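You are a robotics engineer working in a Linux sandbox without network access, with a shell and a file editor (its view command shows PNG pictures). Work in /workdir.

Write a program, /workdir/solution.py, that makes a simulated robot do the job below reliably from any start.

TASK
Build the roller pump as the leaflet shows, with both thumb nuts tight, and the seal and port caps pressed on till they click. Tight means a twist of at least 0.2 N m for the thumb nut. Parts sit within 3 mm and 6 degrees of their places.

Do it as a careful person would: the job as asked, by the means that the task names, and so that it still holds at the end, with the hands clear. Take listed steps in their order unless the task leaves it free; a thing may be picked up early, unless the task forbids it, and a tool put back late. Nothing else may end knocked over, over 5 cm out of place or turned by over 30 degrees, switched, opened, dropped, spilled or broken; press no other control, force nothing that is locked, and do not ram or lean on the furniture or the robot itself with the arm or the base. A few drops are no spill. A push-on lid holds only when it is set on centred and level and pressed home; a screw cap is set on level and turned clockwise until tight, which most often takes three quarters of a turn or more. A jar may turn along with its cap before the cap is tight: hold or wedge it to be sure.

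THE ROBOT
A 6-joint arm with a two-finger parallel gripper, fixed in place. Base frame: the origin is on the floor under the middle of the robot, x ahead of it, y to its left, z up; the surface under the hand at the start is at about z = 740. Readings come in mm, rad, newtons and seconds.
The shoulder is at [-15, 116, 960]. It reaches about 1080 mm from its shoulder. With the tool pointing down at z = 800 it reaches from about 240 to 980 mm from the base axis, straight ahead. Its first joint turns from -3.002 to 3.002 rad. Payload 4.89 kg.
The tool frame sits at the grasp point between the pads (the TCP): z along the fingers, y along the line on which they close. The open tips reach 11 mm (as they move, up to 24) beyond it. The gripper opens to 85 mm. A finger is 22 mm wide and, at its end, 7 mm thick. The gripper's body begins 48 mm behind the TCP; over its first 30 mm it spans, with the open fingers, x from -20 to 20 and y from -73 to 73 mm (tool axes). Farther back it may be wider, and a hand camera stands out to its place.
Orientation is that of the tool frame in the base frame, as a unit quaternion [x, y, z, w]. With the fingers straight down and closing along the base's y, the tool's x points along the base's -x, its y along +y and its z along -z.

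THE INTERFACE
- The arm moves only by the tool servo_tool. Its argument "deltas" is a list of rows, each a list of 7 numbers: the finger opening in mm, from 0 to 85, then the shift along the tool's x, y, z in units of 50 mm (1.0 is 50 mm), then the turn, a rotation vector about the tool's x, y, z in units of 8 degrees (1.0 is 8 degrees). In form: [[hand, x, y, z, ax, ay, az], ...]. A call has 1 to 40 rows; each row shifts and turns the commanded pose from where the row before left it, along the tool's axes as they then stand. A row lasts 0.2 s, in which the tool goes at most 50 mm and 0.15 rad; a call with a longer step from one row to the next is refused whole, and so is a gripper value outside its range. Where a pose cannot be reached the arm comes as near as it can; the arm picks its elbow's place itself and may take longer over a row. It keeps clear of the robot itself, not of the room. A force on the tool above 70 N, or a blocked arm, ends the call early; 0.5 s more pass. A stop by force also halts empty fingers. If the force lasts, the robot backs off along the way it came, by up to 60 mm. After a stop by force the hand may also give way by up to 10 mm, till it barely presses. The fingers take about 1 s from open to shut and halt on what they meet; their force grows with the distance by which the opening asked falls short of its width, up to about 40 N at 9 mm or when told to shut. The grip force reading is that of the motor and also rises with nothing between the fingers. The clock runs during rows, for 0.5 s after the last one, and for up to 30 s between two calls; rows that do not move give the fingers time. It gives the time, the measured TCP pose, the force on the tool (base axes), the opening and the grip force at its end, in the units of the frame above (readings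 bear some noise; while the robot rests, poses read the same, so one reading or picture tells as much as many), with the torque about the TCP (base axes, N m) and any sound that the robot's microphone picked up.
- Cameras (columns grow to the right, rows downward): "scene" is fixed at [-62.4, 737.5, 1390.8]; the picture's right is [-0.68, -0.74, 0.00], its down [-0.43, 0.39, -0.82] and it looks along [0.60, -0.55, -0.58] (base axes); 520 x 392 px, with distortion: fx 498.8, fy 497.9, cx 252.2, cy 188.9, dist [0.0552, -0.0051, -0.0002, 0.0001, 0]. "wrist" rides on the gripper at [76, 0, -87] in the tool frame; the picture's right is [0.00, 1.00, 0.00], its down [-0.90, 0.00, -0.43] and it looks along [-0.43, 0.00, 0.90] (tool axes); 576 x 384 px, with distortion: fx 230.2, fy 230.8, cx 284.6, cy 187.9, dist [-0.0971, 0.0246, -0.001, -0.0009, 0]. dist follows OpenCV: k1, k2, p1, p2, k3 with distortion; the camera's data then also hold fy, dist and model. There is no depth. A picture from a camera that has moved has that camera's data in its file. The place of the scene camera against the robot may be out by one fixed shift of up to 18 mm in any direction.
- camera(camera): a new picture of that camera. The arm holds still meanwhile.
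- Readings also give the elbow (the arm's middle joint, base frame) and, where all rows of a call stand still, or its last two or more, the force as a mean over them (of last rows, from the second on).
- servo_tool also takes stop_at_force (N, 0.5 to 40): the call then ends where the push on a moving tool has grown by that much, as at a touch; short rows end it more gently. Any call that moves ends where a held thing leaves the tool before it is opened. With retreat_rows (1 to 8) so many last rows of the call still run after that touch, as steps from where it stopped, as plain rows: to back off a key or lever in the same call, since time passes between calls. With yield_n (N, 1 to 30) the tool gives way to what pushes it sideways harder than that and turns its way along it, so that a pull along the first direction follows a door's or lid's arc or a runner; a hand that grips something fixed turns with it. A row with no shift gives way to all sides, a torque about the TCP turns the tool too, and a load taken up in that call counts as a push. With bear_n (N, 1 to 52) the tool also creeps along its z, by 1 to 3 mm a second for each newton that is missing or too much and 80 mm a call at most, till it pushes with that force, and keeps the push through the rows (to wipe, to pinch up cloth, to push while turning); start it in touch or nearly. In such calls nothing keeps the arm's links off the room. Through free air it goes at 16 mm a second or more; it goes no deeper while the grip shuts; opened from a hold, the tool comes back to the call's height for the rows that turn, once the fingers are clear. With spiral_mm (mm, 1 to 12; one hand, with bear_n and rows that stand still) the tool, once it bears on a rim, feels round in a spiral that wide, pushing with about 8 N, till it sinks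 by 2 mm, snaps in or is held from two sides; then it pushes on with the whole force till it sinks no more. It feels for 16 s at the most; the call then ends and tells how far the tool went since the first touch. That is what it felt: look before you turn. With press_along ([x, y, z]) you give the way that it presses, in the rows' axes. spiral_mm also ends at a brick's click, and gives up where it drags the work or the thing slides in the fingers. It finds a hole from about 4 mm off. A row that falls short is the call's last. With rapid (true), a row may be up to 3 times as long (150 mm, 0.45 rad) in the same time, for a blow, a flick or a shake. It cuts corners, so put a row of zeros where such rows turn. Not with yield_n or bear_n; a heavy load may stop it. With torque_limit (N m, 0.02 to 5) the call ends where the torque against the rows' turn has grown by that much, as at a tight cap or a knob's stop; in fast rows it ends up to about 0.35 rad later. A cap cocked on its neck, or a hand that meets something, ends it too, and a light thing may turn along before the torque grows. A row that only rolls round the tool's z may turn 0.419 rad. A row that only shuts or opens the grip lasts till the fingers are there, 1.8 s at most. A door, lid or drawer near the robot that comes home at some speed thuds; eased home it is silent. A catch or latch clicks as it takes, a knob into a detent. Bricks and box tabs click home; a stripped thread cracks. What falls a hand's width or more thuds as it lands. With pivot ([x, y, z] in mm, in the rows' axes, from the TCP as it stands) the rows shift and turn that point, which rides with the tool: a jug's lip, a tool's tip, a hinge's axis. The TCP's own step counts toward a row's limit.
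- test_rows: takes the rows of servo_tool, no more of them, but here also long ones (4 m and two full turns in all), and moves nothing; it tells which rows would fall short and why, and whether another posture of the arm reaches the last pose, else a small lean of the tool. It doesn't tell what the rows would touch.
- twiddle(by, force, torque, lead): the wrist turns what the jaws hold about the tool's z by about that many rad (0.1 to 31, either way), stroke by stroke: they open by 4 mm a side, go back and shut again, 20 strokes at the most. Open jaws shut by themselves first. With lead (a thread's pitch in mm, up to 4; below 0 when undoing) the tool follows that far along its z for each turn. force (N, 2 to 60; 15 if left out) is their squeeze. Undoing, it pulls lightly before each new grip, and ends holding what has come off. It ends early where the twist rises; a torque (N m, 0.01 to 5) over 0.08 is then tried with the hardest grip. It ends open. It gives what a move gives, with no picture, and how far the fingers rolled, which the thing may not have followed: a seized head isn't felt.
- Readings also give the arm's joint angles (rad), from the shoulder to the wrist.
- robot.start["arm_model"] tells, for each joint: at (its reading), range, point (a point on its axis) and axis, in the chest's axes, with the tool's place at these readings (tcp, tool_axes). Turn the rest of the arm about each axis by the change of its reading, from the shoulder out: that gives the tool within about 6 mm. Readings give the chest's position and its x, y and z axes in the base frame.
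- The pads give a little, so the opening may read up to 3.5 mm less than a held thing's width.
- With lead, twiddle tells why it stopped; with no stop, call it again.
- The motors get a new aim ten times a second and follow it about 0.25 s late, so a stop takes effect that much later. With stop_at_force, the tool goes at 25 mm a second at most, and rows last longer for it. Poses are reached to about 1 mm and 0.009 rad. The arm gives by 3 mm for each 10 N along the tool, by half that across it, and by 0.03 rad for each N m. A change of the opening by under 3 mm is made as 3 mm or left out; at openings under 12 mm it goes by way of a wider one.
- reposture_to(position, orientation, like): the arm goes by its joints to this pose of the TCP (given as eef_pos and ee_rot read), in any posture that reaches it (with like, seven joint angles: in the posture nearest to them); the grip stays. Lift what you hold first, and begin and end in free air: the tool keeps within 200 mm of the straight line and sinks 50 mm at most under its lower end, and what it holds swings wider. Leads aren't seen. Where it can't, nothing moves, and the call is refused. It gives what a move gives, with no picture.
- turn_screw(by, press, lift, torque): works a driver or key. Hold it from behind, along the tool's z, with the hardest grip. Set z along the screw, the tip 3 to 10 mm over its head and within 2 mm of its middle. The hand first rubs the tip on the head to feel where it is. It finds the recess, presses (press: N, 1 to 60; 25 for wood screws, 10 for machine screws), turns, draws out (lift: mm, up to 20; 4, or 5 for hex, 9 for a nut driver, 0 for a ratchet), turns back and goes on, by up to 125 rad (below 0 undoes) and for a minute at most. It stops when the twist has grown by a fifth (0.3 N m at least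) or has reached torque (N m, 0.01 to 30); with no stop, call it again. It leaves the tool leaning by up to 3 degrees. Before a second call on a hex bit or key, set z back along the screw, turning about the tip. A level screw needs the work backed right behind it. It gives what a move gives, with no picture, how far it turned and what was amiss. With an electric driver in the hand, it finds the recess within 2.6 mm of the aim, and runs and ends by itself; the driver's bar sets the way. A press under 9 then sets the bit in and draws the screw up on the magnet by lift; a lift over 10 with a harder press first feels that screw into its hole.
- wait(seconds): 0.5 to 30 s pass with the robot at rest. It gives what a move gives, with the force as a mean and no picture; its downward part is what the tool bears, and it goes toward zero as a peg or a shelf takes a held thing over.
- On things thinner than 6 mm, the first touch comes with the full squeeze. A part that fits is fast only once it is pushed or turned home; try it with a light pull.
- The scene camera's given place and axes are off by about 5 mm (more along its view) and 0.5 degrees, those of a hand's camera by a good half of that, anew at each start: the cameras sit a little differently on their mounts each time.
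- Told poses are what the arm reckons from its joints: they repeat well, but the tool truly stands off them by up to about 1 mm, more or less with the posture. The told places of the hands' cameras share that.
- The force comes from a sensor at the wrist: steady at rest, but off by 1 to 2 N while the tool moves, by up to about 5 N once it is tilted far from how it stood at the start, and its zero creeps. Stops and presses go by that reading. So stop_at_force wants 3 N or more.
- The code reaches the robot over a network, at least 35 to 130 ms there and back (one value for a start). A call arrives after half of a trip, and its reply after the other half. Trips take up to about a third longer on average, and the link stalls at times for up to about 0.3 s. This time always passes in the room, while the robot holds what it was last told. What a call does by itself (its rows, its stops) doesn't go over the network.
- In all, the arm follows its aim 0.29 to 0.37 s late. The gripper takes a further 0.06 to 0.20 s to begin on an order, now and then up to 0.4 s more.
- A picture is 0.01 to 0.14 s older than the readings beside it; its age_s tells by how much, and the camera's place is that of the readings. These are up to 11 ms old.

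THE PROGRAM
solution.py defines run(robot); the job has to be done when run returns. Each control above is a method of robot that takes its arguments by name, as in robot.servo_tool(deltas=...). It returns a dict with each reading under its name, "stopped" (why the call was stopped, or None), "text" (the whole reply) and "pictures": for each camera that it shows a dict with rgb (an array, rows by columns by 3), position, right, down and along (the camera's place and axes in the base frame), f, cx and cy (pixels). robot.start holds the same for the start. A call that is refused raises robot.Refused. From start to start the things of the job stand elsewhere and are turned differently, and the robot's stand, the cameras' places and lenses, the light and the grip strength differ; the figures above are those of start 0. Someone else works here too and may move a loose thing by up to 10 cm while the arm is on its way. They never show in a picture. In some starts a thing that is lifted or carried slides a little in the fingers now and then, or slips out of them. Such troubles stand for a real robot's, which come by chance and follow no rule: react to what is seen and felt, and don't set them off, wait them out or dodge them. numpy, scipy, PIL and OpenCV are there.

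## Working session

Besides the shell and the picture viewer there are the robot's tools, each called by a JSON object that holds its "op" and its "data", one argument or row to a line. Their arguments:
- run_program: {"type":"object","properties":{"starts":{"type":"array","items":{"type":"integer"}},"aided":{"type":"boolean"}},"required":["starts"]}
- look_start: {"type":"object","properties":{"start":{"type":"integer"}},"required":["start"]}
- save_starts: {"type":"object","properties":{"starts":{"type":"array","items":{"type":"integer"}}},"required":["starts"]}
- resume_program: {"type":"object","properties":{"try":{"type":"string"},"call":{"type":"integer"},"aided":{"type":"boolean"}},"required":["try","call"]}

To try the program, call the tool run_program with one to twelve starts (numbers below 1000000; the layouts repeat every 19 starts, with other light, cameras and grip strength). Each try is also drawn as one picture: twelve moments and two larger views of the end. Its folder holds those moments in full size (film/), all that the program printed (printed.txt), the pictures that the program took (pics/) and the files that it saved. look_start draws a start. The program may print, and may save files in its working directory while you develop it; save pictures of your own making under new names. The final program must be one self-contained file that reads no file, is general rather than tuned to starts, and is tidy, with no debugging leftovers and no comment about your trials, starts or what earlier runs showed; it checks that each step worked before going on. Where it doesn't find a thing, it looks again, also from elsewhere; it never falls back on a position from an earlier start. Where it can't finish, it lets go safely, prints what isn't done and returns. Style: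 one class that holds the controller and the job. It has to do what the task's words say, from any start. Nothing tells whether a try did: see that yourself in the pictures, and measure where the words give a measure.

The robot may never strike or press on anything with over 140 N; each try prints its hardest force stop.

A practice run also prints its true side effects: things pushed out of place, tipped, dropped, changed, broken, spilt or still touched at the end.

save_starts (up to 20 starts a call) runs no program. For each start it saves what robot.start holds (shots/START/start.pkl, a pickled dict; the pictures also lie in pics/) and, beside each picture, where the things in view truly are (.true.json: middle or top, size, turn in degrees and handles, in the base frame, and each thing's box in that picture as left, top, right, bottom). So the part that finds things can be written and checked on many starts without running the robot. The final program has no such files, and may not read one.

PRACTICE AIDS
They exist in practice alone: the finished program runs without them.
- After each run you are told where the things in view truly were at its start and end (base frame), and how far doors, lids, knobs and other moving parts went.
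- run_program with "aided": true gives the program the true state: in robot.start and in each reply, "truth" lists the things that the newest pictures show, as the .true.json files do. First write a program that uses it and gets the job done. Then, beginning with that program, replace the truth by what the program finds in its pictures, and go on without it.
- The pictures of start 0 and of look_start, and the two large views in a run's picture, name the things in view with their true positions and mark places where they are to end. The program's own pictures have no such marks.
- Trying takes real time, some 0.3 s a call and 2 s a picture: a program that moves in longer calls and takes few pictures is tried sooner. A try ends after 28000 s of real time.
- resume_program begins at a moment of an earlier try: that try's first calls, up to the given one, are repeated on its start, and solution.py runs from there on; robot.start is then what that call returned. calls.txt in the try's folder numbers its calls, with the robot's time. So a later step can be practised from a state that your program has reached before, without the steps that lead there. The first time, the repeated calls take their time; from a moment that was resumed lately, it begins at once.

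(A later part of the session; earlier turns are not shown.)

```bash
cd /workdir && cat src/b_vision.py
```

```text
# ---------------------------------------------------------------- pictures

SURE, LIKELY = 0.62, 0.42  # shares of a thing's edges that show in the pictures
TINTS = {  # ranges of log(red / green), log(green / blue) and log(green), each against the table's
    "blue": ((-1, -0.03), (-1, -0.1), (-2, 1)), "white": ((-0.2, 0.25), (-0.25, 0.2), (0.15, 2)),
    "grey": ((-0.25, 0.25), (-0.3, 0.22), (-2, 2)), "dark": ((-0.2, 0.2), (-0.2, 0.2), (-4, 0.2)),
    "red": ((0.45, 2), (-0.3, 0.4), (-3, 1)), "green": ((-2, -0.12), (-0.1, 1), (-2, 1)),
    "bronze": ((0.14, 0.8), (0.12, 0.8), (-2, 1)), "brass": ((-0.05, 0.45), (0.1, 1.2), (-2, 2)),
    "yellow": ((-0.05, 0.4), (0.4, 2.5), (-0.6, 2))}


def make_view(picture, tool, opening, mount):
    """A wrist picture with the camera's pose, corrected by the pose of its mount."""
    left, _, right = np.linalg.svd(np.array([picture[axis] for axis in ("right", "down", "along")]).T)
    told = shifted(*picture["position"])
    told[:3, :3] = left @ right
    rgb = np.asarray(picture["rgb"], np.float32)
    return Record(told=told, pose=told @ mount, image=cv2.GaussianBlur(rgb, (0, 0), 0.6),
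                  size=np.array(rgb.shape[1::-1]), focus=np.array([picture["f"], picture["fy"]]),
                  centre=np.array([picture["cx"], picture["cy"]]), dist=picture["dist"],
                  hand=Record(kind=hand_kind(round(opening)), pose=tool), free=None)


def project(view, points):
    """Pixels of the points; those out of the lens's field land far outside the picture."""
    local = carry(inverse(view.pose), points)
    x, y = (local[..., i] / np.maximum(local[..., 2], 1e-3) for i in (0, 1))
    k1, k2, p1, p2, k3 = view.dist
    r2 = x * x + y * y
    bulge = np.where(r2 < 4, 1 + r2 * (k1 + r2 * (k2 + r2 * k3)), 9)
    x, y = (x * bulge + 2 * p1 * x * y + p2 * (r2 + 2 * x * x),
            y * bulge + 2 * p2 * x * y + p1 * (r2 + 2 * y * y))
    return (np.stack([x, y], -1) * view.focus + view.centre).clip(-1e4, 1e4)


def sample(image, pixels):
    return cv2.remap(image, pixels.astype(np.float32), None, cv2.INTER_LINEAR)


def visible(view, points, things, own=None):
    """Which points the view shows, hidden neither by the hand nor by the things."""
    pixels, eye = project(view, points), view.pose[:3, 3]
    seen = ((pixels > 4) & (pixels < view.size - 5)).all(1)
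    for thing in [view.hand, *things]:
        back = inverse(thing.pose)
        if seen.any() and (thing is view.hand or
                           length(thing.pose[:3, 3] - points[seen]).min() < thing.kind.reach + 120):
            seen[seen] = ~solid_between(thing.kind.solids, carry(back, points[seen]), carry(back, eye),
                                        -1.0 if thing is own else 0.5 if thing is view.hand else -0.6)
    return seen


def free_pixels(view):
    """A picture that is 1 where the hand doesn't hide the scene."""
    if view.free is None:
        view.free = np.zeros(view.size[::-1], np.float32)
        view.free[3:-3, 3:-3] = 1
        for solid in view.hand.kind.solids:
            corners = project(view, carry(view.hand.pose, skin([solid], 20)))
            hull = cv2.convexHull(corners[(np.abs(corners) < 1200).all(1)].astype(np.int32))
            cv2.fillConvexPoly(view.free, hull, 0)
        view.free = cv2.erode(view.free, np.ones((7, 7)))
    return view.free


def outline(thing, eye):
    """Points and directions of the thing's edges, with the flanks of its rods as the eye sees them.

    The flanks of a lying steel rod mirror the table; what shows is the band that mirrors the room."""
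    edges = [thing.kind.edges]
    local, up = carry(inverse(thing.pose), eye), thing.pose[2, :3]
    for x, y, z, radius, _, half, is_round in thing.kind.solids:
        sight = complex(local[0] - x, local[1] - y)
        steel = radius <= 6 and thing.kind is not BODY
        if is_round and (steel or not thing.kind.fold) and half > 3 and abs(sight) > 2 * radius:
            middle, spread = np.angle(sight), np.arccos(radius / abs(sight))
            if steel and abs(up[2]) < 0.3:
                middle, spread = np.angle(sight / abs(sight) + complex(*up[:2])), 0.75
            for angle in (middle - spread, middle + spread):
                at = x + radius * np.cos(angle), y + radius * np.sin(angle)
                edges.append(line((*at, z - half + 1), (*at, z + half - 1)))
    edges = np.vstack(edges)
    return carry(thing.pose, edges[:, :3]), edges[:, 3:] @ thing.pose[:3, :3].T


def match_edges(view, thing, others, reach):
    """Looks across each visible edge of the thing, as far as reach pixels, for an edge in the picture.

    Gives the points, the pixels by which each is off, the edge's strength from 0 to 1, how the
    pixel moves with the point, and how much of the edge each point stands for."""
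    points, directions = outline(thing, view.pose[:3, 3])
    seen = visible(view, points, [thing, *others], thing)
    if not seen.any():
        return np.zeros((0, 9))
    points, pixels = points[seen], project(view, points[seen])
    along = project(view, points + 0.1 * directions[seen]) - pixels
    scale = length(along) * 10
    along /= length(along)[:, None] + 1e-9
    across = along[:, ::-1] * [1, -1]
    steps = np.arange(-reach - 1, reach + 1.01, 0.25)
    track = pixels[:, None] + steps[:, None] * across[:, None]
    before, profile, after = (sample(view.image, track + k * along[:, None]) for k in (-0.8, 0, 0.8))
    profile = (before + profile + after) / 3
    slope = length(profile[:, 4:] - profile[:, :-4])
    askew = length(after - before)[:, 2:-2] / 1.6
    steps = steps[2:-2]
    peaks = slope * (slope >= np.roll(slope, 1, 1)) * (slope >= np.roll(slope, -1, 1)) * (askew < 0.7 * slope)
    peaks[:, :2] = peaks[:, -2:] = 0
    best = (np.sqrt(peaks) * np.exp(-0.5 * (steps / reach) ** 2)).argmax(1).clip(2, len(steps) - 3)
    rows = np.arange(len(points))
    low, top, high = (slope[rows, best + k] for k in (-2, 0, 2))
    off = steps[best] + 0.5 * np.clip(0.5 * (low - high) / np.minimum(low - 2 * top + high, -1e-6), -1, 1)
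    pull = np.stack([((project(view, points + 0.1 * axis) - pixels) * across).sum(1) * 10
                     for axis in np.eye(3)], 1)
    return np.c_[points, off, np.clip((peaks[rows, best] - 3) / 9, 0, 1), pull, scale]


def fit(views, thing, others, slack, frame=None, reaches=(4, 2.5, 1.5), mount_slack=None):
    """Moves the thing till its edges lie on those in the pictures; gives the share that then do.

    slack says how far it may be off: three shifts and three turns, in the frame (by default the
    thing's place with the base's axes). With mount_slack the camera's mount is fitted too."""
    frame = shifted(*thing.pose[:3, 3]) if frame is None else frame
    slack = np.r_[slack, [0] * 6 if mount_slack is None else mount_slack] + 1e-6
    moved = np.zeros(12)
    for reach in reaches:
        matches = [match_edges(view, thing, others, reach) for view in views]
        levers = []
        for view, match in zip(views, matches):
            for pose, sign in ((frame, 1), (view.pose, -1)):
                pull = sign * match[:, 5:8] @ pose[:3, :3]
                levers.append(np.hstack([pull, np.cross(carry(inverse(pose), match[:, :3]), pull)]))
        levers = np.hstack([np.vstack(levers[::2]), np.vstack(levers[1::2])])
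        matches = np.vstack(matches)
        off, strength = matches[:, 3], matches[:, 4]
        if len(off) < 8:
            return 0.0
        step = np.zeros(12)
        for _ in range(6):
            weight = strength / (1 + ((off - levers @ step) / (0.3 * reach)) ** 2)
            step = np.linalg.solve(levers.T @ (weight[:, None] * levers) + np.diag(slack ** -2.0),
                                   levers.T @ (weight * off) - moved / slack ** 2)
        moved += step
        thing.pose = frame @ shifted(*step[:3]) @ turned(*step[3:6]) @ inverse(frame) @ thing.pose
        if mount_slack is not None:
            for view in views:
                view.pose = view.pose @ shifted(*step[6:9]) @ turned(*step[9:])
    hits = strength * (np.abs(off - levers @ step) < 1.0)
    normals = matches[:, 5:7] / (length(matches[:, 5:7]) + 1e-9)[:, None] * np.sqrt(matches[:, 8:])
    shown, expected = normals.T @ (hits[:, None] * normals), normals.T @ normals + np.eye(2)
    return np.sqrt(max(np.linalg.det(shown), 0) / np.linalg.det(expected))


def colours(views, points, things, own=None):
    """The colours that the views show at the points."""
    found = [np.zeros((0, 3))]
    for view in views:
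        seen = visible(view, points, things, own)
        if seen.any():
            found.append(sample(view.image, project(view, points[seen])[None])[0])
    return np.vstack(found)


def has_colour(views, thing, others, table_colour):
    """Whether the thing has its kind's tint against the table, glare aside."""
    found = colours(views, carry(thing.pose, thing.kind.spots), [thing, *others], thing)
    if (found.max(1) < 245).sum() > 0.15 * len(found):
        found = found[found.max(1) < 245]
    if len(found) < 5:
        return False
    red, green, blue = np.log((found + 4) / (table_colour + 4)).T
    tint = np.median([red - green, green - blue, green], axis=1)
    return all(low < value < high for value, (low, high) in zip(tint, TINTS[thing.kind.colour]))


def edge_field(views, low, shape, cell, z):
    """The direction of the edges on which the views agree in a level plane, as doubled angles."""
    total, weights = np.zeros(shape, np.complex64), np.zeros(shape, np.float32)
    for view in views:
        eye = view.pose[:3, 3]
        height = eye[2] - z
        centre = eye[:2] + 0.5 * height * view.pose[:2, 2]
        first, last = (np.clip((centre + k * 1.3 * height - low) / cell, 0, shape).astype(int) for k in (-1, 1))
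        if (last - first < 8).any():
            continue
        x, y = np.meshgrid(*(low[i] + cell * np.arange(first[i], last[i]) for i in (0, 1)), indexing="ij")
        pixels = project(view, np.stack([x, y, z + 0 * x], -1))
        flat = cv2.GaussianBlur(sample(view.image, pixels), (0, 0), 0.5)
        slope = (cv2.Sobel(flat, -1, 0, 1) + 1j * cv2.Sobel(flat, -1, 1, 0)) / 8
        direction = (slope ** 2).sum(2) / ((np.abs(slope) ** 2).sum(2) + 3.5 ** 2)
        weight = sample(free_pixels(view), pixels) * (
            1e4 / ((x - eye[0]) ** 2 + (y - eye[1]) ** 2 + height ** 2)) ** 3
        window = np.s_[first[0]:last[0], first[1]:last[1]]
        total[window] += weight * direction
        weights[window] += weight
    return total / (weights + 1e-6)


def scan(views, shape, rest, centre, half, floor):
    """Poses, the likeliest first, in which the kind may rest on a level face."""
    resting = rest_pose(shape, rest)
    level = {"lying": resting[2, 3] + 3, "inverted": shape.height}.get(rest, shape.face)
    points, directions = outline(Record(kind=shape, pose=resting), 1e4 * UP)
    near = (np.abs(points[:, 2] - level) < (4.5 if rest == "lying" else 1)) & (length(directions[:, :2]) > 0.6)
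    points, directions = points[near, :2] @ [1, 1j], directions[near, :2] @ [1, 1j]
    radius = np.abs(points).max()
    cell = 1.0 if radius < 25 else 1.5 if radius < 70 else 2.5
    margin = int(radius / cell) + 3
    low = centre - half - margin * cell
    size = tuple(2 * (np.asarray(half) / cell + margin).astype(int) + 1)
    field = edge_field(views, low, size, cell, floor + level)
    padded = [cv2.getOptimalDFTSize(n) for n in size]
    spectrum = cv2.dft(np.pad(np.dstack([field.real, field.imag]),
                              [(0, padded[0] - size[0]), (0, padded[1] - size[1]), (0, 0)]))
    fold = shape.fold if rest != "lying" else 1 if shape.fold else 2
    first, span = (-2.3, 1.5) if rest == "leaning" else (0.0, TURN / fold if fold else 0.0)
    yaws = first + np.linspace(0, span, int(span * radius / cell / 2) + 1, False)
    inner = np.s_[margin:size[0] - margin, margin:size[1] - margin]
    best, best_yaw = np.zeros(field[inner].shape), np.zeros(field[inner].shape)
    for yaw in yaws:
        at, doubled = points * np.exp(1j * yaw) / cell, -np.exp(2j * (np.angle(directions) + yaw))
        pattern = np.zeros((*padded, 2), np.float32)
        np.add.at(pattern, (np.rint(at.real).astype(int), np.rint(at.imag).astype(int)),
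                  np.c_[doubled.real, doubled.imag] / len(at))
        score = cv2.idft(cv2.mulSpectrums(spectrum, cv2.dft(pattern), 0, conjB=True),
                         flags=cv2.DFT_SCALE)[inner][..., 0]
        best_yaw[score > best] = yaw
        best = np.maximum(best, score)
    window = np.ones((2 * int(3 + radius / cell / 4) + 1,) * 2)
    rows, columns = np.nonzero((best > 0.25) & (best >= cv2.dilate(best, window)))
    order = np.argsort(-best[rows, columns])[:200]
    return [shifted(*(low + cell * np.array([i + margin, j + margin])), floor)
            @ turned(z=best_yaw[i, j]) @ resting for i, j in zip(rows[order], columns[order])]


def middle_of(thing):
    return carry(thing.pose, thing.kind.solids[0, :3])


def judge(views, thing, others, table_colour, slack=2.0):
    """Fits a resting thing to the views that show it best; gives how sure it is that it is there."""
    spots, middle = carry(thing.pose, thing.kind.spots), middle_of(thing)
    views = sorted(views, key=lambda view: length(view.pose[:3, 3] - middle))[:7]
    views = [view for view in views if visible(view, spots, others).mean() > 0.3][:3]
    if not views:
        return 0.0
    share = fit(views, thing, others, [slack, slack, 0, 0, 0, 0.1], shifted(*middle),
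                (2.5, 1.5, 1.5) if slack < 3 else (6, 4, 2.5, 1.5))
    return share * has_colour(views, thing, others, table_colour)


def floors(shape, things, table):
    """The level faces on which the kind may rest: the table, then the tops of the things."""
    yield None, table, None
    for thing in things:
        for height, *size in thing.kind.tops if thing.pose[2, 2] > 0.99 else ():
            yield thing, thing.pose[2, 3] + height, np.array(size) / 2
        if thing.kind is TRAY and shape is DOWEL:
            yield thing, thing.pose[2, 3] + TRAY_POCKET, np.array([100, 64])


def overlap(thing, others):
    """How deep the thing and the others would reach into each other."""
    return -distance(others, carry(thing.pose, np.vstack([thing.kind.spots, thing.kind.solids[:, :3]]))).min()


def detect(views, shape, wanted, known, region, table, table_colour):
    """The surest things of a kind, as many as wanted, in the region (its corners) and clear of the known."""
    found = []
    for rest, (support, z, size) in product(shape.rests, list(floors(shape, known, table))):
        low, high = region
        if support is not None:
            extent = np.abs(support.pose[:2, :2]) @ size
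            low, high = np.maximum(low, support.pose[:2, 3] - extent), np.minimum(high, support.pose[:2, 3] + extent)
        if (high <= low).any() or sum(thing.share > SURE for thing in found) >= wanted:
            continue
        in_pocket = support is not None and support.kind is TRAY and z < support.pose[2, 3] + TRAY.height - 1
        others = [thing for thing in known if not (in_pocket and thing is support)]
        tries = wanted + 8
        for pose in scan(views, shape, rest, (low + high) / 2, (high - low) / 2, z):
            thing = Record(kind=shape, pose=pose, rest=rest, share=0.0)
            on_it = support is None or (np.abs(carry(inverse(support.pose), middle_of(thing))[:2]) < size).all()
            if tries and on_it and overlap(thing, others) < 1.5:
                tries -= 1
                thing.share = judge(views, thing, known, table_colour)
                found.append(thing)
    best = []
    for thing in sorted(found, key=lambda thing: -thing.share):
        if thing.share > LIKELY and overlap(thing, best) < 0.5:
            best.append(thing)
    return best[:wanted]
```

```bash
cd /workdir && sed -n 1,300p src/c_robot.py
```

```text
# ---------------------------------------------------------------- the job

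def step(shape, at, foot, entry, release, leeway, probe, force=0, clicks=False):
    """One part to put in, in the body's frame. foot: its height when home. entry: the height at which
    its foot first meets something. release: that at which it is let go, or up to leeway higher.
    probe: where its top is felt and pressed (x, y, height, opening). force: the hardest press."""
    return Record(kind=shape, at=at, foot=foot, entry=entry, release=release, leeway=leeway,
                  probe=probe, force=force, clicks=clicks)


LEAFLET_STEPS = (
    *(step(DOWEL, at, 24, BODY_TOP, 30, 6.5, (*at, 74, 0), 62) for at in DOWELS),
    step(BUSHING, (0, 0), 24, BODY_TOP, 33, 3.5, (0, 0, BODY_TOP, 0), 62),
    step(WEAR_PLATE, (0, 0), 38, STUD_TOP, 38, 3, (0, 18, 42, 0)),
    step(CAM_RING, (0, 0), 42, STUD_TOP, 42, 3, (24, 19, 66, 0)),
    step(ROTOR, (0, 0), 26, 66, 26, 3, (0, 0, 110, 0)),
    *(step(ROLLER, pocket, 42, 66, 54, 6, None) for pocket in (0, 1, 4, 2, 3)),
    step(COVER, (0, 0), 66, 110, 66, 3, (27, 18, 78, 0)),
    *(step(WASHER, at, 78, STUD_TOP, 78, 4, (*at, 82, 12)) for at in STUDS),
    *(step(NUT, at, 82, STUD_TOP, 86, 7, (*at, 97, 0)) for at in STUDS),
    step(SEAL, (0, 0), 78.6, 110, 79, 4, (0, 0, 91.6, 16), 58, clicks=True),
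    *(step(CAP, at, 45.2, PORT_TOP, 46, 5, (*at, 63.2, 0), 58, clicks=True) for at in PORTS))
THREAD_PITCH, NUT_TORQUE = 1.25, 0.35
ATTEMPTS = 7


class PumpBuilder:
    """Drives the arm and does the job. A step that goes amiss raises RuntimeError and is tried anew."""

    def __init__(self, robot):
        self.robot = robot
        self.shoulder = np.add(robot.start["chest position"], robot.start["arm_model"]["point"][0])
        self.reading, self.tool = robot.start, pose_of(robot.start)
        self.aim, self.hand = self.tool.copy(), min(85.0, robot.start["opening"])
        self.mount = np.eye(4)
        self.table, self.table_colour = 740.0, None
        self.body = self.held = None
        self.fixed, self.loose, self.last_seen = [], [], {}

    # ------------------------------------------------------------ moving

    def read(self, reply):
        self.reading, self.tool = reply, pose_of(reply)
        if self.held:
            self.held.thing.pose = self.tool @ self.held.offset
            if reply["opening"] < self.held.width - 4:
                thing, self.held = self.held.thing, None
                self.aim = self.tool.copy()
                self.last_seen[thing.kind.name] = middle_of(thing)[:2]
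                raise RuntimeError(f"the {thing.kind.name} slipped out of the fingers")

    def follow(self, poses, **options):
        """Sends the tool through the poses, one a row; tells whether it got to the last."""
        for first in range(0, len(poses), 40):
            part = poses[first:first + 40]
            steps = [inverse(before) @ after for before, after in zip([self.aim, *part], part)]
            rows = [[self.hand, *(each[:3, 3] / 50), *(rotation_of(each) / np.radians(8))] for each in steps]
            self.aim = part[-1]
            self.read(self.robot.servo_tool(deltas=np.array(rows).tolist(), **options))
            if self.reading["stopped"]:
                return False
        return True

    def route(self, corners, stride):
        """Rows through the corners, eased at each."""
        poses = []
        for start, goal in zip(corners, corners[1:]):
            samples = between(self.shoulder, start, goal, np.linspace(0, 1, 9))
            turn = 8 * max(length(rotation_of(inverse(a) @ b)) for a, b in zip(samples, samples[1:]))
            rows = max(length(goal[:3, 3] - start[:3, 3]) / stride, turn / 0.12)
            if rows > 0.002:
                count = int(np.ceil(rows)) + 2
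                pace = np.minimum(3, np.minimum(np.arange(count) + 1, count - np.arange(count)))
                poses += between(self.shoulder, start, goal, np.cumsum(pace) / pace.sum())
        return poses + [corners[-1]]

    def move(self, *corners, stride=15):
        """Moves through free air."""
        for _ in range(3):
            arrived = self.follow(self.route([self.aim, *corners], stride))
            miss = inverse(self.aim) @ self.tool
            if arrived and length(miss[:3, 3]) < 2.5 and length(rotation_of(miss)) < 0.018:
                self.aim = between(self.shoulder, self.aim, self.tool, [0.3])[0]
                return
            self.aim, corners = self.tool.copy(), corners[-1:]
            if not arrived:
                break
        raise RuntimeError(f"the arm didn't get there: {self.reading['stopped']}")

    def settle(self, goal, point):
        """Works the play out of the joints, till a point of the tool stands right over its goal."""
        for _ in range(4):
            twist = rotation_of(goal @ inverse(self.tool))
            twist *= 0.7 * (length(twist) > 0.008)
            miss = carry(goal, point) - carry(self.tool, point)
            if length(miss[:2]) < 0.4 and not twist.any():
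                break
            pivot = shifted(*carry(self.aim, point))
            self.follow([shifted(*miss[:2]) @ pivot @ turned(*twist) @ inverse(pivot) @ self.aim] * 2)

    def feel_along(self, way, force, stride=3.0):
        """Goes this way till the tool meets something; tells whether it did."""
        start, count = self.aim, int(length(way) / stride) + 1
        if self.follow([shifted(*way * (i + 1) / count) @ start for i in range(count)], stop_at_force=force):
            return False
        self.aim = shifted(*way * ((self.tool[:3, 3] - start[:3, 3]) @ way) / (way @ way)) @ start
        return True

    def rise(self, height):
        self.move(shifted(z=height) @ self.aim, stride=10)

    def set_hand(self, opening):
        self.hand = opening
        self.follow([self.aim])

    def tip_height(self):
        return self.tool[2, 3] - tip_reach(self.reading["opening"]) - self.table

    # ------------------------------------------------------------ keeping clear

    def gaps(self, poses, opening, things=None, load=None):
        """How far the hand and the arm stay from everything at these poses; None if out of reach."""
        things = self.fixed + self.loose if things is None else things
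        postures = [posture(self.shoulder, pose) for pose in poses]
        if not all(each.reachable for each in postures):
            return None
        points = hand_kind(round(opening)).points
        points = points if load is None else np.vstack([points, load])
        hand, links = np.vstack([carry(pose, points) for pose in poses]), np.vstack([p.links for p in postures])
        return np.r_[np.minimum(distance(things, hand), hand[:, 2] - self.table),
                     np.minimum(distance(things, links, 99), links[:, 2] - self.table) - 58]

    def best_pose(self, choices, opening, least, back_off=0, things=None):
        """Of (pose, label) pairs the one with most room and little turning, or None if none has room."""
        best, roll = (np.inf, None), posture(self.shoulder, self.tool).roll
        for pose, label in choices:
            poses = [shifted(z=z) @ pose for z in (2, 17, 35)]
            poses += [pose @ shifted(z=-back_off * share) for share in (0.4, 1) if back_off]
            gaps = self.gaps(poses, opening, things)
            if gaps is not None and gaps.min() > least:
                stance = posture(self.shoulder, pose)
                cost = ((9 - gaps).clip(0) ** 2).sum() + 30 * abs(stance.roll - roll) + 40 * abs(stance.roll)
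                cost += 3 * max(0, stance.span - 760)
                best = min(best, (cost, (pose, label)), key=lambda entry: entry[0])
        return best[1]

    def travel(self, goal, opening=None):
        """Goes up, across and down to the goal, as low as is safe. Empty fingers take the opening."""
        load = carry(self.held.offset, skin(self.held.thing.kind.solids, 6)) if self.held else None
        width = self.held.width if self.held else max(self.hand, self.hand if opening is None else opening)
        lowest = carry(self.tool, np.vstack([[0, 0, 25], *([] if load is None else [load])]))[:, 2].min()
        floor = self.table + 100 + self.tool[2, 3] - lowest
        height = max(self.aim[2, 3], goal[2, 3], floor if apart(self.aim, goal) > 40 else 0)
        for extra, inward in sorted(product(range(0, 200, 15), (0, 60, 130)), key=sum):
            ends = [shifted(z=height + extra - pose[2, 3]) @ pose for pose in (self.aim, goal)]
            drawn = [shifted(*inward * (self.shoulder - end[:3, 3])[:2] / length((self.shoulder - end[:3, 3])[:2]))
                     @ end for end in ends]
            corners = [ends[0], *(drawn if inward else []), ends[1]]
            gaps = self.gaps(self.route(corners, 45)[2:-3] or corners, width, load=load)
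            if gaps is not None and gaps.min() > 9:
                if opening is not None and opening != self.hand:
                    self.move(corners[0], stride=30)
                    self.hand = opening
                self.move(*corners, goal, stride=30 if self.held else 45)
                return
        raise RuntimeError("no free way there")

    # ------------------------------------------------------------ looking

    def photo(self):
        picture = self.robot.camera(camera="wrist")["pictures"]["wrist"]
        return make_view(picture, self.tool, self.reading["opening"], self.mount)

    def look_at(self, spot, away=245, yaws=(0, 0.8, -0.8), leans=(0, 0.25, 0.5)):
        """A picture of the spot from the first pose that has room; a list, empty if none has."""
        sight = carry(turned(y=-0.26), UP)
        for lean, yaw in product(leans, yaws):
            pose = turned(z=yaw) @ turned(y=-lean) @ DOWN
            pose = shifted(*(spot - carry(pose, CAMERA_AT + away * sight))) @ pose
            gaps = self.gaps([pose], 0)
            if gaps is not None and gaps.min() > 15 and posture(self.shoulder, pose).span < 795:
                self.travel(pose, 0)
                return [self.photo()]
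        return []

    def find_large(self, views, shape, centre, half):
        """The best fitting fixture of a kind in the pictures, or None."""
        things = [Record(kind=shape, pose=pose, rest=shape.rests[0])
                  for pose in scan(views, shape, shape.rests[0], centre, half, self.table)[:6]]
        for thing in things:
            thing.share = fit(views, thing, [], [5, 5, 0, 0, 0, 0.05], reaches=(6, 4, 2.5, 2))
            thing.share *= has_colour(views, thing, [], self.table_colour)
        best = max(things, key=lambda thing: thing.share, default=None)
        return best if best and best.share > 0.3 else None

    def get_bearings(self):
        """Finds the pump body and the fixtures from high up, and calibrates the camera on the body."""
        views, centre, half = [], self.shoulder[:2] + [680, 100], np.array([400, 720])
        for radii, angles in (((480, 720), (0.75, 0.15, -0.45)), ((380, 620), (-0.75, -0.15, 0.45, 1.0))):
            for row, radius in enumerate(radii):
                for angle in angles[::-1 if row else 1]:
                    place = self.shoulder[:2] + radius * np.array([np.cos(angle), np.sin(angle)])
                    self.hand = 0
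                    self.move(shifted(*place, self.table + 310) @ DOWN, stride=45)
                    views.append(self.photo())
            self.table_colour = np.median(np.vstack([view.image[150:210, 150:420] for view in views]), (0, 1))
            self.body = self.find_large(views, BODY, centre, half)
            if self.body:
                break
        else:
            raise RuntimeError("the pump body is nowhere to be seen")
        behind = self.body.pose[:2, 3] + [210, 0], np.array([150, 450])
        self.fixed = [thing for thing in (self.body, self.find_large(views, LEAFLET, *behind)) if thing]
        self.calibrate()
        for view in views:
            view.pose = view.told @ self.mount
        self.fixed += filter(None, (self.find_large(views, shape, centre, half) for shape in (TRAY, STAND)))

    def calibrate(self):
        """Fits the body and the camera's mount to pictures from all round, and feels the body's height."""
        top, views = carry(self.body.pose, [0, 0, BODY_TOP]), []
        for yaw, away, lean in ((0, 240, 0.35), (-0.8, 280, 0), (-1.6, 220, 0), (-2.3, 200, 0),
                                (0, 200, 0), (0.8, 280, 0), (2.3, 200, 0), (1.6, 220, 0)):
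            views += self.look_at(top, away, (yaw,), (lean, 0.3))
        slack, mount_slack = [5, 5, 2, 0, 0, 0.05], [4, 4, 3, 0.01, 0.01, 0.01]
        if fit(views, self.body, [], slack, None, (8, 6, 4, 2.5, 1.5), mount_slack) < SURE:
            raise RuntimeError("the pump body doesn't show clearly")
        self.table = self.body.pose[2, 3]
        self.table += self.feel_top(0, 20, BODY_TOP, 0) - BODY_TOP
        self.rise(30)
        self.body.pose[2, 3], slack[2] = self.table, 0
        fit(views, self.body, [], slack, None, (2.5, 1.5, 1.5), mount_slack)
        self.mount = inverse(views[0].told) @ views[0].pose
        around = carry(self.body.pose, [(x, y, 0) for x in range(-300, 300, 10) for y in range(-200, 100, 10)])
        self.table_colour = np.median(colours(views, around, self.fixed), 0)

    def survey(self, spots):
        """Looks at these spots of the table and takes stock of the loose parts there anew."""
        spots = [spot for spot in spots if distance(self.fixed[1:2], np.array([[*spot, self.table]]))[0] > -30]
        views = [view for spot in spots for view in self.look_at(np.r_[spot, self.table])]
        if not views:
            return
        region = np.min(spots, 0) - 110, np.max(spots, 0) + 130
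        for thing in [thing for thing in self.loose if (np.clip(middle_of(thing)[:2], *region) == middle_of(thing)[:2]).all()]:
            self.forget(thing)
        for shape in PARTS:
            known = self.fixed + self.loose
            wanted = shape.count - sum(thing.kind is shape for thing in known)
            if wanted:
                self.loose += detect(views, shape, wanted, known, region, self.table, self.table_colour)

    def survey_round(self, centre, ahead, aside):
        self.survey([centre + [x, y] for row, x in enumerate(ahead) for y in aside[::-1 if row % 2 else 1]])

    def survey_table(self, wide=False):
        if wide:
            self.survey_round(self.body.pose[:2, 3], (-230, -100, 50, 200, 330), range(620, -800, -170))
        else:
            self.survey_round(self.body.pose[:2, 3], (-185, -25, 135), range(450, -601, -175))

    def forget(self, thing):
        self.last_seen[thing.kind.name] = middle_of(thing)[:2]
        self.loose = [other for other in self.loose if other is not thing]

    def find(self, shape, doubtful):
        """A loose part of the kind. It is looked for where it was last seen, then ever more widely."""
        searches = [self.survey_table, lambda: self.survey_table(wide=True)]
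        if shape.name in self.last_seen:
            near = self.last_seen[shape.name]
            searches.insert(0, lambda: self.survey_round(near, (-75, 75), (-130, 0, 130)))
        for search in [None, *searches[doubtful:]]:
            if search:
                search()
            found = [thing for thing in self.loose if thing.kind is shape]
            if found:
                return max(found, key=lambda thing: thing.share)
        raise LookupError(f"the {shape.name} is nowhere to be seen")

    # ------------------------------------------------------------ taking and putting down

    def grips(self, thing):
        """Sets of ways to take the thing, the handiest first: (tool pose, thing pose) pairs and a width."""
        shape, (width, heights) = thing.kind, thing.kind.grip
        if thing.rest == "lying":
            width, along = (39, 36) if shape is ROTOR else (width, max(16, shape.height / 2))
            ends = [thing.pose] + [thing.pose @ shifted(z=shape.height) @ turned(x=np.pi)] * (
                shape.rests is ROLLS and shape is not ROTOR)
            depth = min(shape.solids[0, 3] - 1.5, 11)
            for lean, side in ((0.87, 1), (0.78, 1), (0.7, -1), (0, 1)):
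                poses = []
                for pose in ends:
                    at = carry(pose, [0, 0, along if lean else shape.solids[0, 2]]) - depth * UP
                    frame = shifted(*at) @ turned(z=np.arctan2(-pose[1, 2], -pose[0, 2])) @ turned(y=-lean) @ DOWN
                    frame = frame @ shifted(-11 * bool(lean), 0, -tip_reach(width))
                    poses += [(frame @ turned(z=turn), pose) for turn in ((0, np.pi) if not lean else
                                                                          (0,) if side > 0 else (np.pi,))]
                yield poses, width
            return
```

```bash
cd /workdir && sed -n 300,600p src/c_robot.py; cat src/d_dev.py
```

```text
            return
        yaws = yaw_of(thing.pose) + np.linspace(0, TURN, 2 if shape.fold == 1 else 30, False)
        offsets = ((5, -5),) if shape is ROLLER else ((0,), (4, -4))
        ways = [(0, height, each) for each in offsets for height in heights]
        ways += [(lean, max(heights[0], 6), (5 * np.sign(lean),)) for lean in (0.3, -0.3, 0.5, -0.5, 0.7, -0.7)]
        foot = thing.pose[:3, 3]
        if thing.rest == "inverted":
            ways, foot = [(lean, 9.5, (0,)) for lean in (0.78, -0.78)], foot - shape.height * UP
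        for lean, height, each in ways:
            yield [(shifted(*(foot + height * UP)) @ turned(z=yaw) @ turned(y=-lean) @ DOWN
                    @ shifted(-offset, 0, -tip_reach(width)), thing.pose) for yaw in yaws for offset in each], width

    def plan_grip(self, thing):
        """The handiest grip with room round it: the tool's pose, the width and the opening; or None."""
        for least in (2.9, 1.4):
            for choices, width in self.grips(thing):
                for opening in (width + 16, width + 10, width + 7):
                    lower = shifted(z=tip_reach(width) - tip_reach(opening))
                    best = self.best_pose([(tool @ lower, pose) for tool, pose in choices], opening, least, 45)
                    if best:
                        thing.pose = best[1]
                        return best[0] @ inverse(lower), width, opening
        return None

    def confirm(self, thing, view):
        """Fits the thing to a close picture; it is forgotten if it isn't there."""
        others = [other for other in self.fixed + self.loose if other is not thing]
        before = thing.pose
        thing.share = judge([view], thing, others, self.table_colour, slack=3)
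        if thing.share < LIKELY:
            thing.pose = before
            self.forget(thing)
            raise RuntimeError(f"the {thing.kind.name} isn't where it was")

    def pick(self, thing, tool, width, opening):
        grip = inverse(thing.pose) @ tool
        self.travel(tool @ shifted(z=-45), opening)
        self.confirm(thing, self.photo())
        tool = thing.pose @ grip
        self.move(tool @ shifted(z=-30))
        self.settle(tool @ shifted(z=-30), [0, 0, 24])
        self.feel_along(tool[:3, 2] * (tool[:3, 2] @ (tool[:3, 3] - self.tool[:3, 3])), 7, 5)
        if length(tool[:3, 3] - self.tool[:3, 3]) < 3.5:
            self.set_hand(0)
        if self.hand or abs(self.reading["opening"] - width) > 2.5:
            self.set_hand(opening)
            self.move(tool @ shifted(z=-45))
            self.forget(thing)
            raise RuntimeError(f"the fingers missed the {thing.kind.name}")
        offset = inverse(self.tool) @ thing.pose
        axis = offset[:3, 1 if thing.kind.fold == 1 else 2]
        square = np.sign(axis[1]) * np.array([0, 1, 0]) if thing.kind.fold == 1 else axis * [1, 0, 1]
        pivot = shifted(*carry(offset, [0, 0, thing.kind.solids[0, 2]]))
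        offset = shifted(y=-pivot[1, 3]) @ pivot @ turned(*np.cross(axis, square)) @ inverse(pivot) @ offset
        self.forget(thing)
        self.held = Record(thing=thing, offset=offset, width=self.reading["opening"], rest=thing.rest)
        self.held.seen = self.see_held(self.photo())
        self.rise(20)

    def see_held(self, view):
        """The pose in the hand that the picture gives for the held thing, and how well it fits."""
        thing = Record(kind=self.held.thing.kind, pose=self.tool @ self.held.offset)
        slack = [3, 0.5, 3, 0.02, 0.1, 0.02] if thing.kind.fold == 1 else [2, 0.3, 2, 0, 0.05, 0]
        share = fit([view], thing, self.fixed, slack, self.tool @ shifted(z=18), (6, 4, 2.5, 1.5, 1.5))
        return inverse(self.tool) @ thing.pose, share

    def check_held(self, view):
        """Takes into account how the held thing has slid since it was taken."""
        (before, share_before), (now, share) = self.held.seen, self.see_held(view)
        ends = np.outer([0, self.held.thing.kind.height], UP)
        if share < 0.5 * share_before:
            raise RuntimeError(f"the {self.held.thing.kind.name} sits askew in the fingers")
        if self.held.thing.kind.fold == 1:
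            self.held.offset = now
        elif length(carry(now, ends) - carry(before, ends)).max() > 1.2:
            self.held.offset, self.held.seen = now @ inverse(before) @ self.held.offset, (now, share)

    def let_go(self, spare=7):
        thing, width, self.held = self.held.thing, self.held.width, None
        self.set_hand(min(85, width + spare))
        return thing

    def free_spots(self, shape):
        """Spots on the table, well within reach and clear of everything, the nearest first."""
        spots = self.body.pose[:3, 3] + [(x, y, 0) for x in range(-180, 100, 30) for y in range(-420, 420, 30)]
        room = distance(self.fixed + self.loose, spots, 99) > shape.solids[0, 3] + 35
        spots = spots[room & (np.abs(length((spots - self.shoulder)[:, :2]) - 650) < 150)]
        return spots[np.argsort(length(spots - self.tool[:3, 3]))]

    def set_down(self):
        """Puts the held thing on the table: upright if the grip allows, else lying with its foot inward."""
        shape, hold = self.held.thing.kind, inverse(self.held.offset)
        axis = hold[:3, 2] if shape.rests != ("upright",) else -UP
        roll = turned(z=-np.arctan2(axis[1], axis[0]))
        for rest, spot in product(shape.rests[:2], self.free_spots(shape)[:12]):
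            yaws = np.linspace(0, TURN, 18, False) if rest == "upright" else (1.2, -1.2, 1.9, -1.9)
            poses = [shifted(*spot) @ turned(z=yaw) @ rest_pose(shape, rest) @ roll for yaw in yaws]
            if (poses[0] @ hold)[2, 2] < -0.55:
                best = self.best_pose([(pose @ hold, pose) for pose in poses], self.held.width + 9, 2.5, 45)
                if best:
                    break
        else:
            raise RuntimeError(f"no room to put the {shape.name} down")
        self.travel(shifted(z=15) @ best[0])
        self.feel_along(-25 * UP, 4, 1.5)
        thing = self.let_go(9)
        thing.pose, thing.rest = shifted(*(thing.pose - best[1])[:2, 3]) @ best[1], rest
        self.loose.append(thing)
        self.move(self.aim @ shifted(z=-45))

    def fetch(self, shape, doubtful):
        """Takes a part of the kind in a grip that is fit to put it in, standing it up first if need be."""
        for _ in range(4):
            thing = self.find(shape, doubtful)
            grip = self.plan_grip(thing)
            if grip is None:
                self.forget(thing)
                raise RuntimeError(f"no room to take the {shape.name}")
            self.pick(thing, *grip)
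            if self.held.offset[2, 2] < -0.98:
                return
            self.set_down()
        raise RuntimeError(f"the {shape.name} won't stand upright")

    # ------------------------------------------------------------ putting in

    def push(self, lowest, most):
        """Presses down in small steps, keeping the side load off, till the tips are this low, the force
        is this high or something clicks. Gives whether it clicked and leaves the tool unloaded."""
        start, hold, zero = self.aim, self.tool[:2, 3], np.array(self.reading["force"]) * [1, 1, 0]
        pan = posture(self.shoulder, start).pan
        side, depth, load, clicked = np.zeros(2), 0.0, 0.0, False
        while load < most and self.tip_height() > lowest and not clicked and depth < 60:
            depth += np.clip(0.35 * (most - load), 1, 3)
            goal = shifted(*(side - 0.05 * load * np.array([np.cos(pan), np.sin(pan)])), -depth) @ start
            wiggle = [shifted(*xy) @ goal for xy in ((1, 0), (0, 1), (-1, 0), (0, -1))] if load > 35 else []
            if not self.follow(wiggle + [goal] * 2):
                self.aim = self.tool.copy()
                return False
            force = self.reading["force"] - zero
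            side += 0.5 * (hold - self.tool[:2, 3]) + 0.06 * force[:2]
            load, clicked = force[2], any(word in self.reading["text"] for word in ("snap", "click"))
        self.pressed = self.tip_height()
        self.follow(self.route([self.aim, shifted(z=self.tool[2, 3] + 0.5 - start[2, 3]) @ start], 8))
        return clicked

    def feel_top(self, x, y, height, opening):
        """Feels with the finger tips how high the pump is at this place of the body."""
        at = carry(self.body.pose, [x, y, height])
        poses = [shifted(*at) @ turned(z=yaw) @ DOWN @ shifted(z=-tip_reach(opening) - 3)
                 for yaw in np.linspace(0, TURN, 24, False)]
        best = self.best_pose([(pose, None) for pose in poses], opening, 0.5, things=self.fixed)
        if best is None:
            raise RuntimeError("no room to feel the pump")
        self.travel(shifted(z=14) @ best[0], opening)
        self.settle(shifted(z=14) @ best[0], [0, 0, 24])
        self.feel_along(-25 * UP, 4, 2)
        return self.tip_height()

    def place_of(self, job):
        """The pose that the part has when it is home."""
        if job.kind is not ROLLER:
            return self.body.pose @ shifted(*job.at, job.foot)
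        rotor = next(thing for thing in self.fixed if thing.kind is ROTOR)
        angle = yaw_of(inverse(self.body.pose) @ rotor.pose) + job.at * TURN / 5
        return self.body.pose @ turned(z=angle) @ shifted(14.7 + 0.3 * np.cos(angle), 0, job.foot)

    def insert(self, job):
        """Carries the held part over its place and lowers it in, feeling for the way if it must."""
        def tool_at(height, place):
            return shifted(z=height - job.foot) @ place @ inverse(self.held.offset)

        def foot_height():
            return self.held.thing.pose[2, 3] - self.table

        places = [self.place_of(job) @ turned(z=yaw) for yaw in np.linspace(0, TURN, job.kind.fold or 36, False)]
        best = self.best_pose([(tool_at(job.release, place), place) for place in places],
                              self.held.width + 7, 0.3, things=self.fixed)
        if best is None:
            raise RuntimeError(f"no room to put the {job.kind.name} in with this grip")
        self.travel(tool_at(job.entry + 14, best[1]))
        view = self.photo()
        self.check_held(view)
        seen = Record(kind=BODY, pose=self.body.pose)
        fit([view], seen, self.fixed[1:] + [self.held.thing], [0.5, 0.5, 0, 0, 0, 0], reaches=(2.5, 1.5))
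        place = seen.pose @ inverse(self.body.pose) @ best[1]
        self.move(tool_at(job.entry + 4, place))
        self.settle(tool_at(job.entry + 4, place), self.held.offset[:3, 3])
        for _ in range(3):
            tips_meet = job.kind is ROLLER or job.kind is BUSHING
            self.feel_along(UP * min(-1, job.release - foot_height() - (0 if tips_meet else 3)), 6)
            if foot_height() < job.release + job.leeway:
                return
            before = foot_height()
            self.follow([self.aim] * 5, bear_n=11, spiral_mm=4)
            self.aim = shifted(z=-0.4 * max(0, self.reading["force"][2])) @ self.tool
            self.follow([self.tool] * 2)
            if foot_height() < job.release + job.leeway:
                return
            if foot_height() > before - 1:
                break
        raise RuntimeError(f"the {job.kind.name} won't go in")

    def tighten(self):
        """Runs the held nut down its stud till it is tight."""
        self.held = None
        for _ in range(6):
            self.read(self.robot.twiddle(by=31, lead=THREAD_PITCH, torque=NUT_TORQUE))
            self.aim, self.hand = self.tool.copy(), self.reading["opening"]
            if "torque asked" in (self.reading["stopped"] or ""):
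                return True
        return False

    def check_rollers(self, roller=None):
        """Looks into the cam ring: fits how the rotor is turned, and tells whether the roller is in."""
        rotor = next(thing for thing in self.fixed if thing.kind is ROTOR)
        yaw = yaw_of(self.tool @ DOWN)
        views = self.look_at(carry(rotor.pose, 40 * UP), 200, (yaw, 0, 0.8, -0.8))
        fit(views, rotor, [thing for thing in self.fixed if thing is not rotor], [0.3, 0.3, 0, 0, 0, 0.1])
        return roller is None or judge(views, roller, self.fixed, self.table_colour, 1) > 0.3

    def seat(self, job):
        """Lets go of the part, drives it home and checks that it is."""
        thing = Record(kind=job.kind, pose=self.place_of(job), rest="upright")
        done = True
        if job.kind is NUT:
            done = self.tighten()
        else:
            if job.kind is DOWEL:
                self.push(self.tip_height() - 7, 18)
            standing = self.let_go().pose[2, 3] - self.table
        self.rise(12)
        if job.probe is None:
            done = self.check_rollers(thing)
        else:
            x, y, height, opening = job.probe
            proud = max(0, standing - job.foot) if job.force else 0
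            self.fixed.append(Record(kind=job.kind, pose=shifted(z=proud) @ thing.pose))
            try:
                top = self.feel_top(x, y, height + proud, opening)
                if job.force:
                    clicked = self.push(height - 2 if job.clicks else height + 0.3, job.force)
                    top, done = self.pressed, clicked or not job.clicks
                self.rise(15)
            finally:
                self.fixed.pop()
            done = done and abs(top - height) < 1.5
        if not done:
            self.last_seen[job.kind.name] = thing.pose[:2, 3]
            raise RuntimeError(f"the {job.kind.name} isn't home")
        self.fixed.append(thing)
        if job.kind is ROTOR:
            self.check_rollers()

    def recover(self):
        """After a mishap: gets the hand up and empty."""
        self.aim = self.tool.copy()
        self.rise(max(5, self.table + 150 - self.tool[2, 3]))
        if self.held:
            self.set_down()

    def build(self):
        self.get_bearings()
        self.survey_table()
        for job in LEAFLET_STEPS:
            self.do(job)
        self.rise(120)

    def do(self, job):
        for attempt in range(ATTEMPTS):
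            try:
                if attempt:
                    self.recover()
                self.fetch(job.kind, attempt > 3)
                self.insert(job)
                self.seat(job)
                return
            except RuntimeError as trouble:
                print(f"{trouble}; trying again")
        raise LookupError(f"the {job.kind.name} didn't go in")


def run(robot):
    PumpBuilder(robot).build()


# ======================= DEV HOOKS (not in the final program) =======================
import pickle as _pk, base64 as _b64, traceback as _tb, time as _time, sys as _sys
np.set_printoptions(precision=2, suppress=True, linewidth=220)
_KN = {k.name: k for k in (*PARTS, BODY, TRAY, STAND, LEAFLET)}
_KNOWN = ['time','eef_pos','ee_rot','force','moment','opening','gripper_force','joint angles','elbow',"joints allow a turn about the tool's z of",'chest position','chest axes','stopped','mean force']
_LOG = open('dev.log', 'w')
def _log(*a):
    print(f"[{_R.n} {_R.t:.0f}s]", *a, file=_LOG, flush=True)
class _Robot:
    def __init__(s, r, n): s._r = r; s.n = n; s.t = 0; s.start = r.start; s.truth = None
    def __getattr__(s, k):
        f = getattr(s._r, k)
        def g(**kw):
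            s.n += 1; r = f(**kw); s.t = r.get('time', s.t)
            if k == 'camera': s.truth = r.get('truth')
            else:
                x = [l for l in r['text'].split('\n') if l.split(':')[0] not in _KNOWN and 'changed by as much' not in l]
                if x: _log('   reply', k, [q for q in kw if q != 'deltas'], x, 'w', r['opening'], 'F', r['force'])
            return r
        return g
def _wrap(name, after):
    f = getattr(PumpBuilder, name)
    def g(self, *a, **k):
        r = f(self, *a, **k); m = after(self, r, *a, **k)
        if m: _log(name, m)
        return r
    setattr(PumpBuilder, name, g)
def _p(t): return f"{t.kind.name}{'' if getattr(t,'rest','upright')=='upright' else ' '+t.rest} {middle_of(t).round(0)} {getattr(t,'share',0):.2f}"
_VIEWS = []
def _ph(s, v):
    _VIEWS.append(_R.n)
    _pk.dump(dict(told=v.told, pose=v.pose, rgb=v.image.round().clip(0,255).astype(np.uint8), tool=s.tool, opening=s.reading['opening'], truth=_R.truth,
                  held=s.held and (s.held.thing.kind.name, s.held.offset), things=[(t.kind.name, t.pose) for t in s.fixed + s.loose]), open(f'v{_R.n:04d}.pkl', 'wb'))
_wrap('photo', _ph)
_wrap('calibrate', lambda s, r: f"body {s.body.pose[:3,3]} {np.degrees(yaw_of(s.body.pose)):.2f} mount {s.mount[:3,3]} {rotation_of(s.mount)*1000} colour {s.table_colour}")
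_wrap('get_bearings', lambda s, r: ' | '.join(_p(t) for t in s.fixed))
_wrap('survey', lambda s, r, spots: f"{len(spots)} spots, {len(s.loose)} loose: " + ' | '.join(_p(t) for t in s.loose if t.share < 0.7 or t.rest != 'upright'))
_wrap('plan_grip', lambda s, r, t: _p(t) + (' NONE' if r is None else f" lean {np.degrees(np.arccos(min(1,-r[0][2,2]))):.0f} roll {posture(s.shoulder,r[0]).roll:.2f} span {posture(s.shoulder,r[0]).span:.0f} open +{r[2]-r[1]} tool in thing {(inverse(t.pose)@r[0])[:3,3]}"))
_wrap('pick', lambda s, r, t, *a: f"share {t.share:.2f} w {s.held.width} offset {s.held.offset[:3,3]} seen {s.held.seen[0][:3,3]} {s.held.seen[1]:.2f}")
_wrap('see_held', lambda s, r, v: f"d {r[0][:3,3]-s.held.offset[:3,3]} rot {np.degrees(rotation_of(r[0]@inverse(s.held.offset)))} share {r[1]:.2f}")
_wrap('insert', lambda s, r, j: f"foot {s.held.thing.pose[2,3]-s.table:.1f} (release {j.release}) off {(s.held.thing.pose-s.place_of(j))[:2,3]} F {s.reading['force']}")
_wrap('feel_top', lambda s, r, *a: f"{r:.1f} for {a[2]:.1f}")
_wrap('push', lambda s, r, *a: f"click {r} at {s.pressed:.1f} for {a[0]:.1f} peak {_PEAK[0]:.0f} side {_PEAK[1]:.0f}")
_wrap('check_rollers', lambda s, r, t=None: f"{r} rotor {np.degrees(yaw_of(inverse(s.body.pose)@next(x for x in s.fixed if x.kind is ROTOR).pose)):.1f} judged {_LAST[0]:.2f}")
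_wrap('set_down', lambda s, r: _p(s.loose[-1]))
_PEAK, _LAST = [0, 0], [0]
_read, _judge, _do = PumpBuilder.read, judge, PumpBuilder.do
def _rd(s, r):
    if r['force'][2] > _PEAK[0]: _PEAK[:] = r['force'][2], length(r['force'][:2])
    return _read(s, r)
PumpBuilder.read = _rd
def judge(*a, **k):
    _LAST[0] = _judge(*a, **k); return _LAST[0]
_print = print
def print(*a, **k):
    if 'file' not in k: _log('PRINT', *a, f'(last judged {_LAST[0]:.2f})')
    _print(*a, **k)
def _pack(t): return {k: (v.name if k == 'kind' else v) for k, v in vars(t).items()}
def _dodo(s, job):
    i = [j is job for j in LEAFLET_STEPS].index(True); _PEAK[:] = 0, 0
    _log(f'==== step {i} {job.kind.name}')
    _pk.dump(dict(n=_R.n, i=i, aim=s.aim, hand=s.hand, mount=s.mount, table=s.table, table_colour=s.table_colour, shoulder=s.shoulder, last_seen=s.last_seen, reading={k: v for k, v in s.reading.items() if k not in ('pictures', 'truth')},
                  fixed=[_pack(t) for t in s.fixed], loose=[_pack(t) for t in s.loose]), open(f'state{i}.pkl', 'wb'))
    if i in _STOP: raise SystemExit
    return _do(s, job)
PumpBuilder.do = _dodo
_run = run
def run(robot):
    global _R
    st = _pk.loads(_b64.b64decode(_STATE)) if _STATE else None
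    _R = _Robot(robot, st['n'] if st else 0)
    try:
        if not st: return _run(_R)
        _R.start = dict(st['reading'], arm_model={'point': [[60, 0, 0]]})
        s = PumpBuilder(_R)
        for k in ('aim', 'hand', 'mount', 'table', 'table_colour', 'shoulder', 'last_seen'): setattr(s, k, st[k])
        s.fixed, s.loose = ([Record(**dict(t, kind=_KN[t['kind']])) for t in st[k]] for k in ('fixed', 'loose'))
        s.body = s.fixed[0]
        if '_special' in globals(): return _special(s)
        for job in LEAFLET_STEPS[st['i']:]: s.do(job)
    except SystemExit: pass
    except BaseException:
        _log(_tb.format_exc()); _print(_tb.format_exc()[-900:])
    finally: _log('END')
```

```bash
cd /workdir && cat dev.py sh.py; cat t3.py | head -60
```

```text
import pickle,glob,time,sys
exec(open('/workdir/src/a_geometry.py').read()+open('/workdir/src/b_vision.py').read())
np.set_printoptions(precision=2,suppress=True,linewidth=200)
def toolpose(l):
    T=shifted(*l['eef_pos']); T[:3,:3]=Rotation.from_quat(l['ee_rot']).as_matrix(); return T
def load(s):
    L=pickle.load(open(sorted(glob.glob(f'/workdir/runs/00[789]_start{s}/log.pkl'))[0],'rb'))
    V={'high':[],'low':[],'cal':[]}
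    for l in L: V[l['tag']].append(make_view(l['cam'],toolpose(l),l['opening'],np.eye(4)))
    return V
TRUTH=pickle.load(open('/workdir/truth.pkl','rb'))
def draw(v,thing,others=(),k=3,pad=12):
    P,_=outline(thing,v.pose[:3,3]); uv=project(v,P); ok=visible(v,P,[thing,*others],thing)
    lo=np.clip(uv.min(0)-pad,0,[570,378]).astype(int); hi=np.clip(uv.max(0)+pad,lo+4,[576,384]).astype(int)
    im=cv2.resize(v.image[lo[1]:hi[1],lo[0]:hi[0]],None,fx=k,fy=k,interpolation=cv2.INTER_CUBIC).clip(0,255).astype(np.uint8)
    for p in ((uv-lo+.5)*k-.5)[ok]: cv2.circle(im,(int(p[0]*16),int(p[1]*16)),12,(255,0,255),-1,cv2.LINE_AA,4)
    return im
def sheet(ims,path='/workdir/v/a.png',W=1600):
    x=y=h=0; out=np.zeros((5000,W,3),np.uint8)
    for im in ims:
        im=im[:,:W]
        if x+im.shape[1]>W: x=0;y+=h+3;h=0
        out[y:y+im.shape[0],x:x+im.shape[1]]=im; x+=im.shape[1]+3; h=max(h,im.shape[0])
    cv2.imwrite(path,out[:y+h,:,::-1])
import sys,cv2,numpy as np,glob
d=sys.argv[1]; a=sys.argv[2:]
k=1.0; crop=None; ims=[]; W=1750
for x in a:
    if x.startswith('k='): k=float(x[2:]); continue
    if x.startswith('c='): crop=[int(v) for v in x[2:].split(',')]; continue
    f=glob.glob(f'runs/{d}/pics/*{int(x):03d}_*.png')[0]; im=cv2.imread(f)
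    if crop: im=im[crop[1]:crop[3],crop[0]:crop[2]]
    im=cv2.resize(im,None,fx=k,fy=k,interpolation=cv2.INTER_CUBIC); cv2.putText(im,x,(3,15),0,0.5,(0,255,255),1); ims.append(im[...,::-1])
from fit import sheet
sheet(ims,'v/a.png',W)
from dev import *
NAME={'dowel':'pump dowel','bushing':'bronze bushing','wear plate':'brass wear plate','cam ring':'cam ring','rotor':'pump rotor','roller':'pump roller','cover':'pump cover','washer':'thick washer','thumb nut':'thumb nut','port cap':'port cap','seal':'shaft seal'}
for s in map(int,sys.argv[1:]):
    V=load(s); t0=time.time()
    _,kn,mount,ref=pickle.load(open(f'/tmp/det{s}.pkl','rb'))
    for v in V['high']+V['low']: v.pose=v.told@mount
    known=[Record(kind=k,pose=p) for k,p in zip((BODY,TRAY,STAND,LEAFLET),kn)]
    b=kn[0][:2,3]; out=[]
    for K in PARTS:
        F=detect(V['low'],K,K.count,known,(b-[270,700],b+[330,560]),kn[0][2,3],ref); known+=F
        for th in F:
            m=carry(th.pose,[0,0,K.height/2]); T=[t for t in TRUTH[s] if t['name']==NAME[K.name] and length(m-t['centre'])<4.5]
            nT=sum(t['name']==NAME[K.name] for t in TRUTH[s])
            if th.share<0.68 or th.rest!='upright' or (not T and nT==K.count): out.append(f"{K.name} {th.rest} {th.share:.2f} {'ok' if T else '??'} {m.round(0)}")
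        if len(F)<K.count: out.append(f'MISSING {K.name} {K.count-len(F)}')
    print(s,f'{time.time()-t0:.0f}s',' | '.join(out),flush=True)
    pickle.dump([(k.kind.name,k.pose,getattr(k,'rest','upright')) for k in known],open(f'/tmp/map{s}.pkl','wb'))
```

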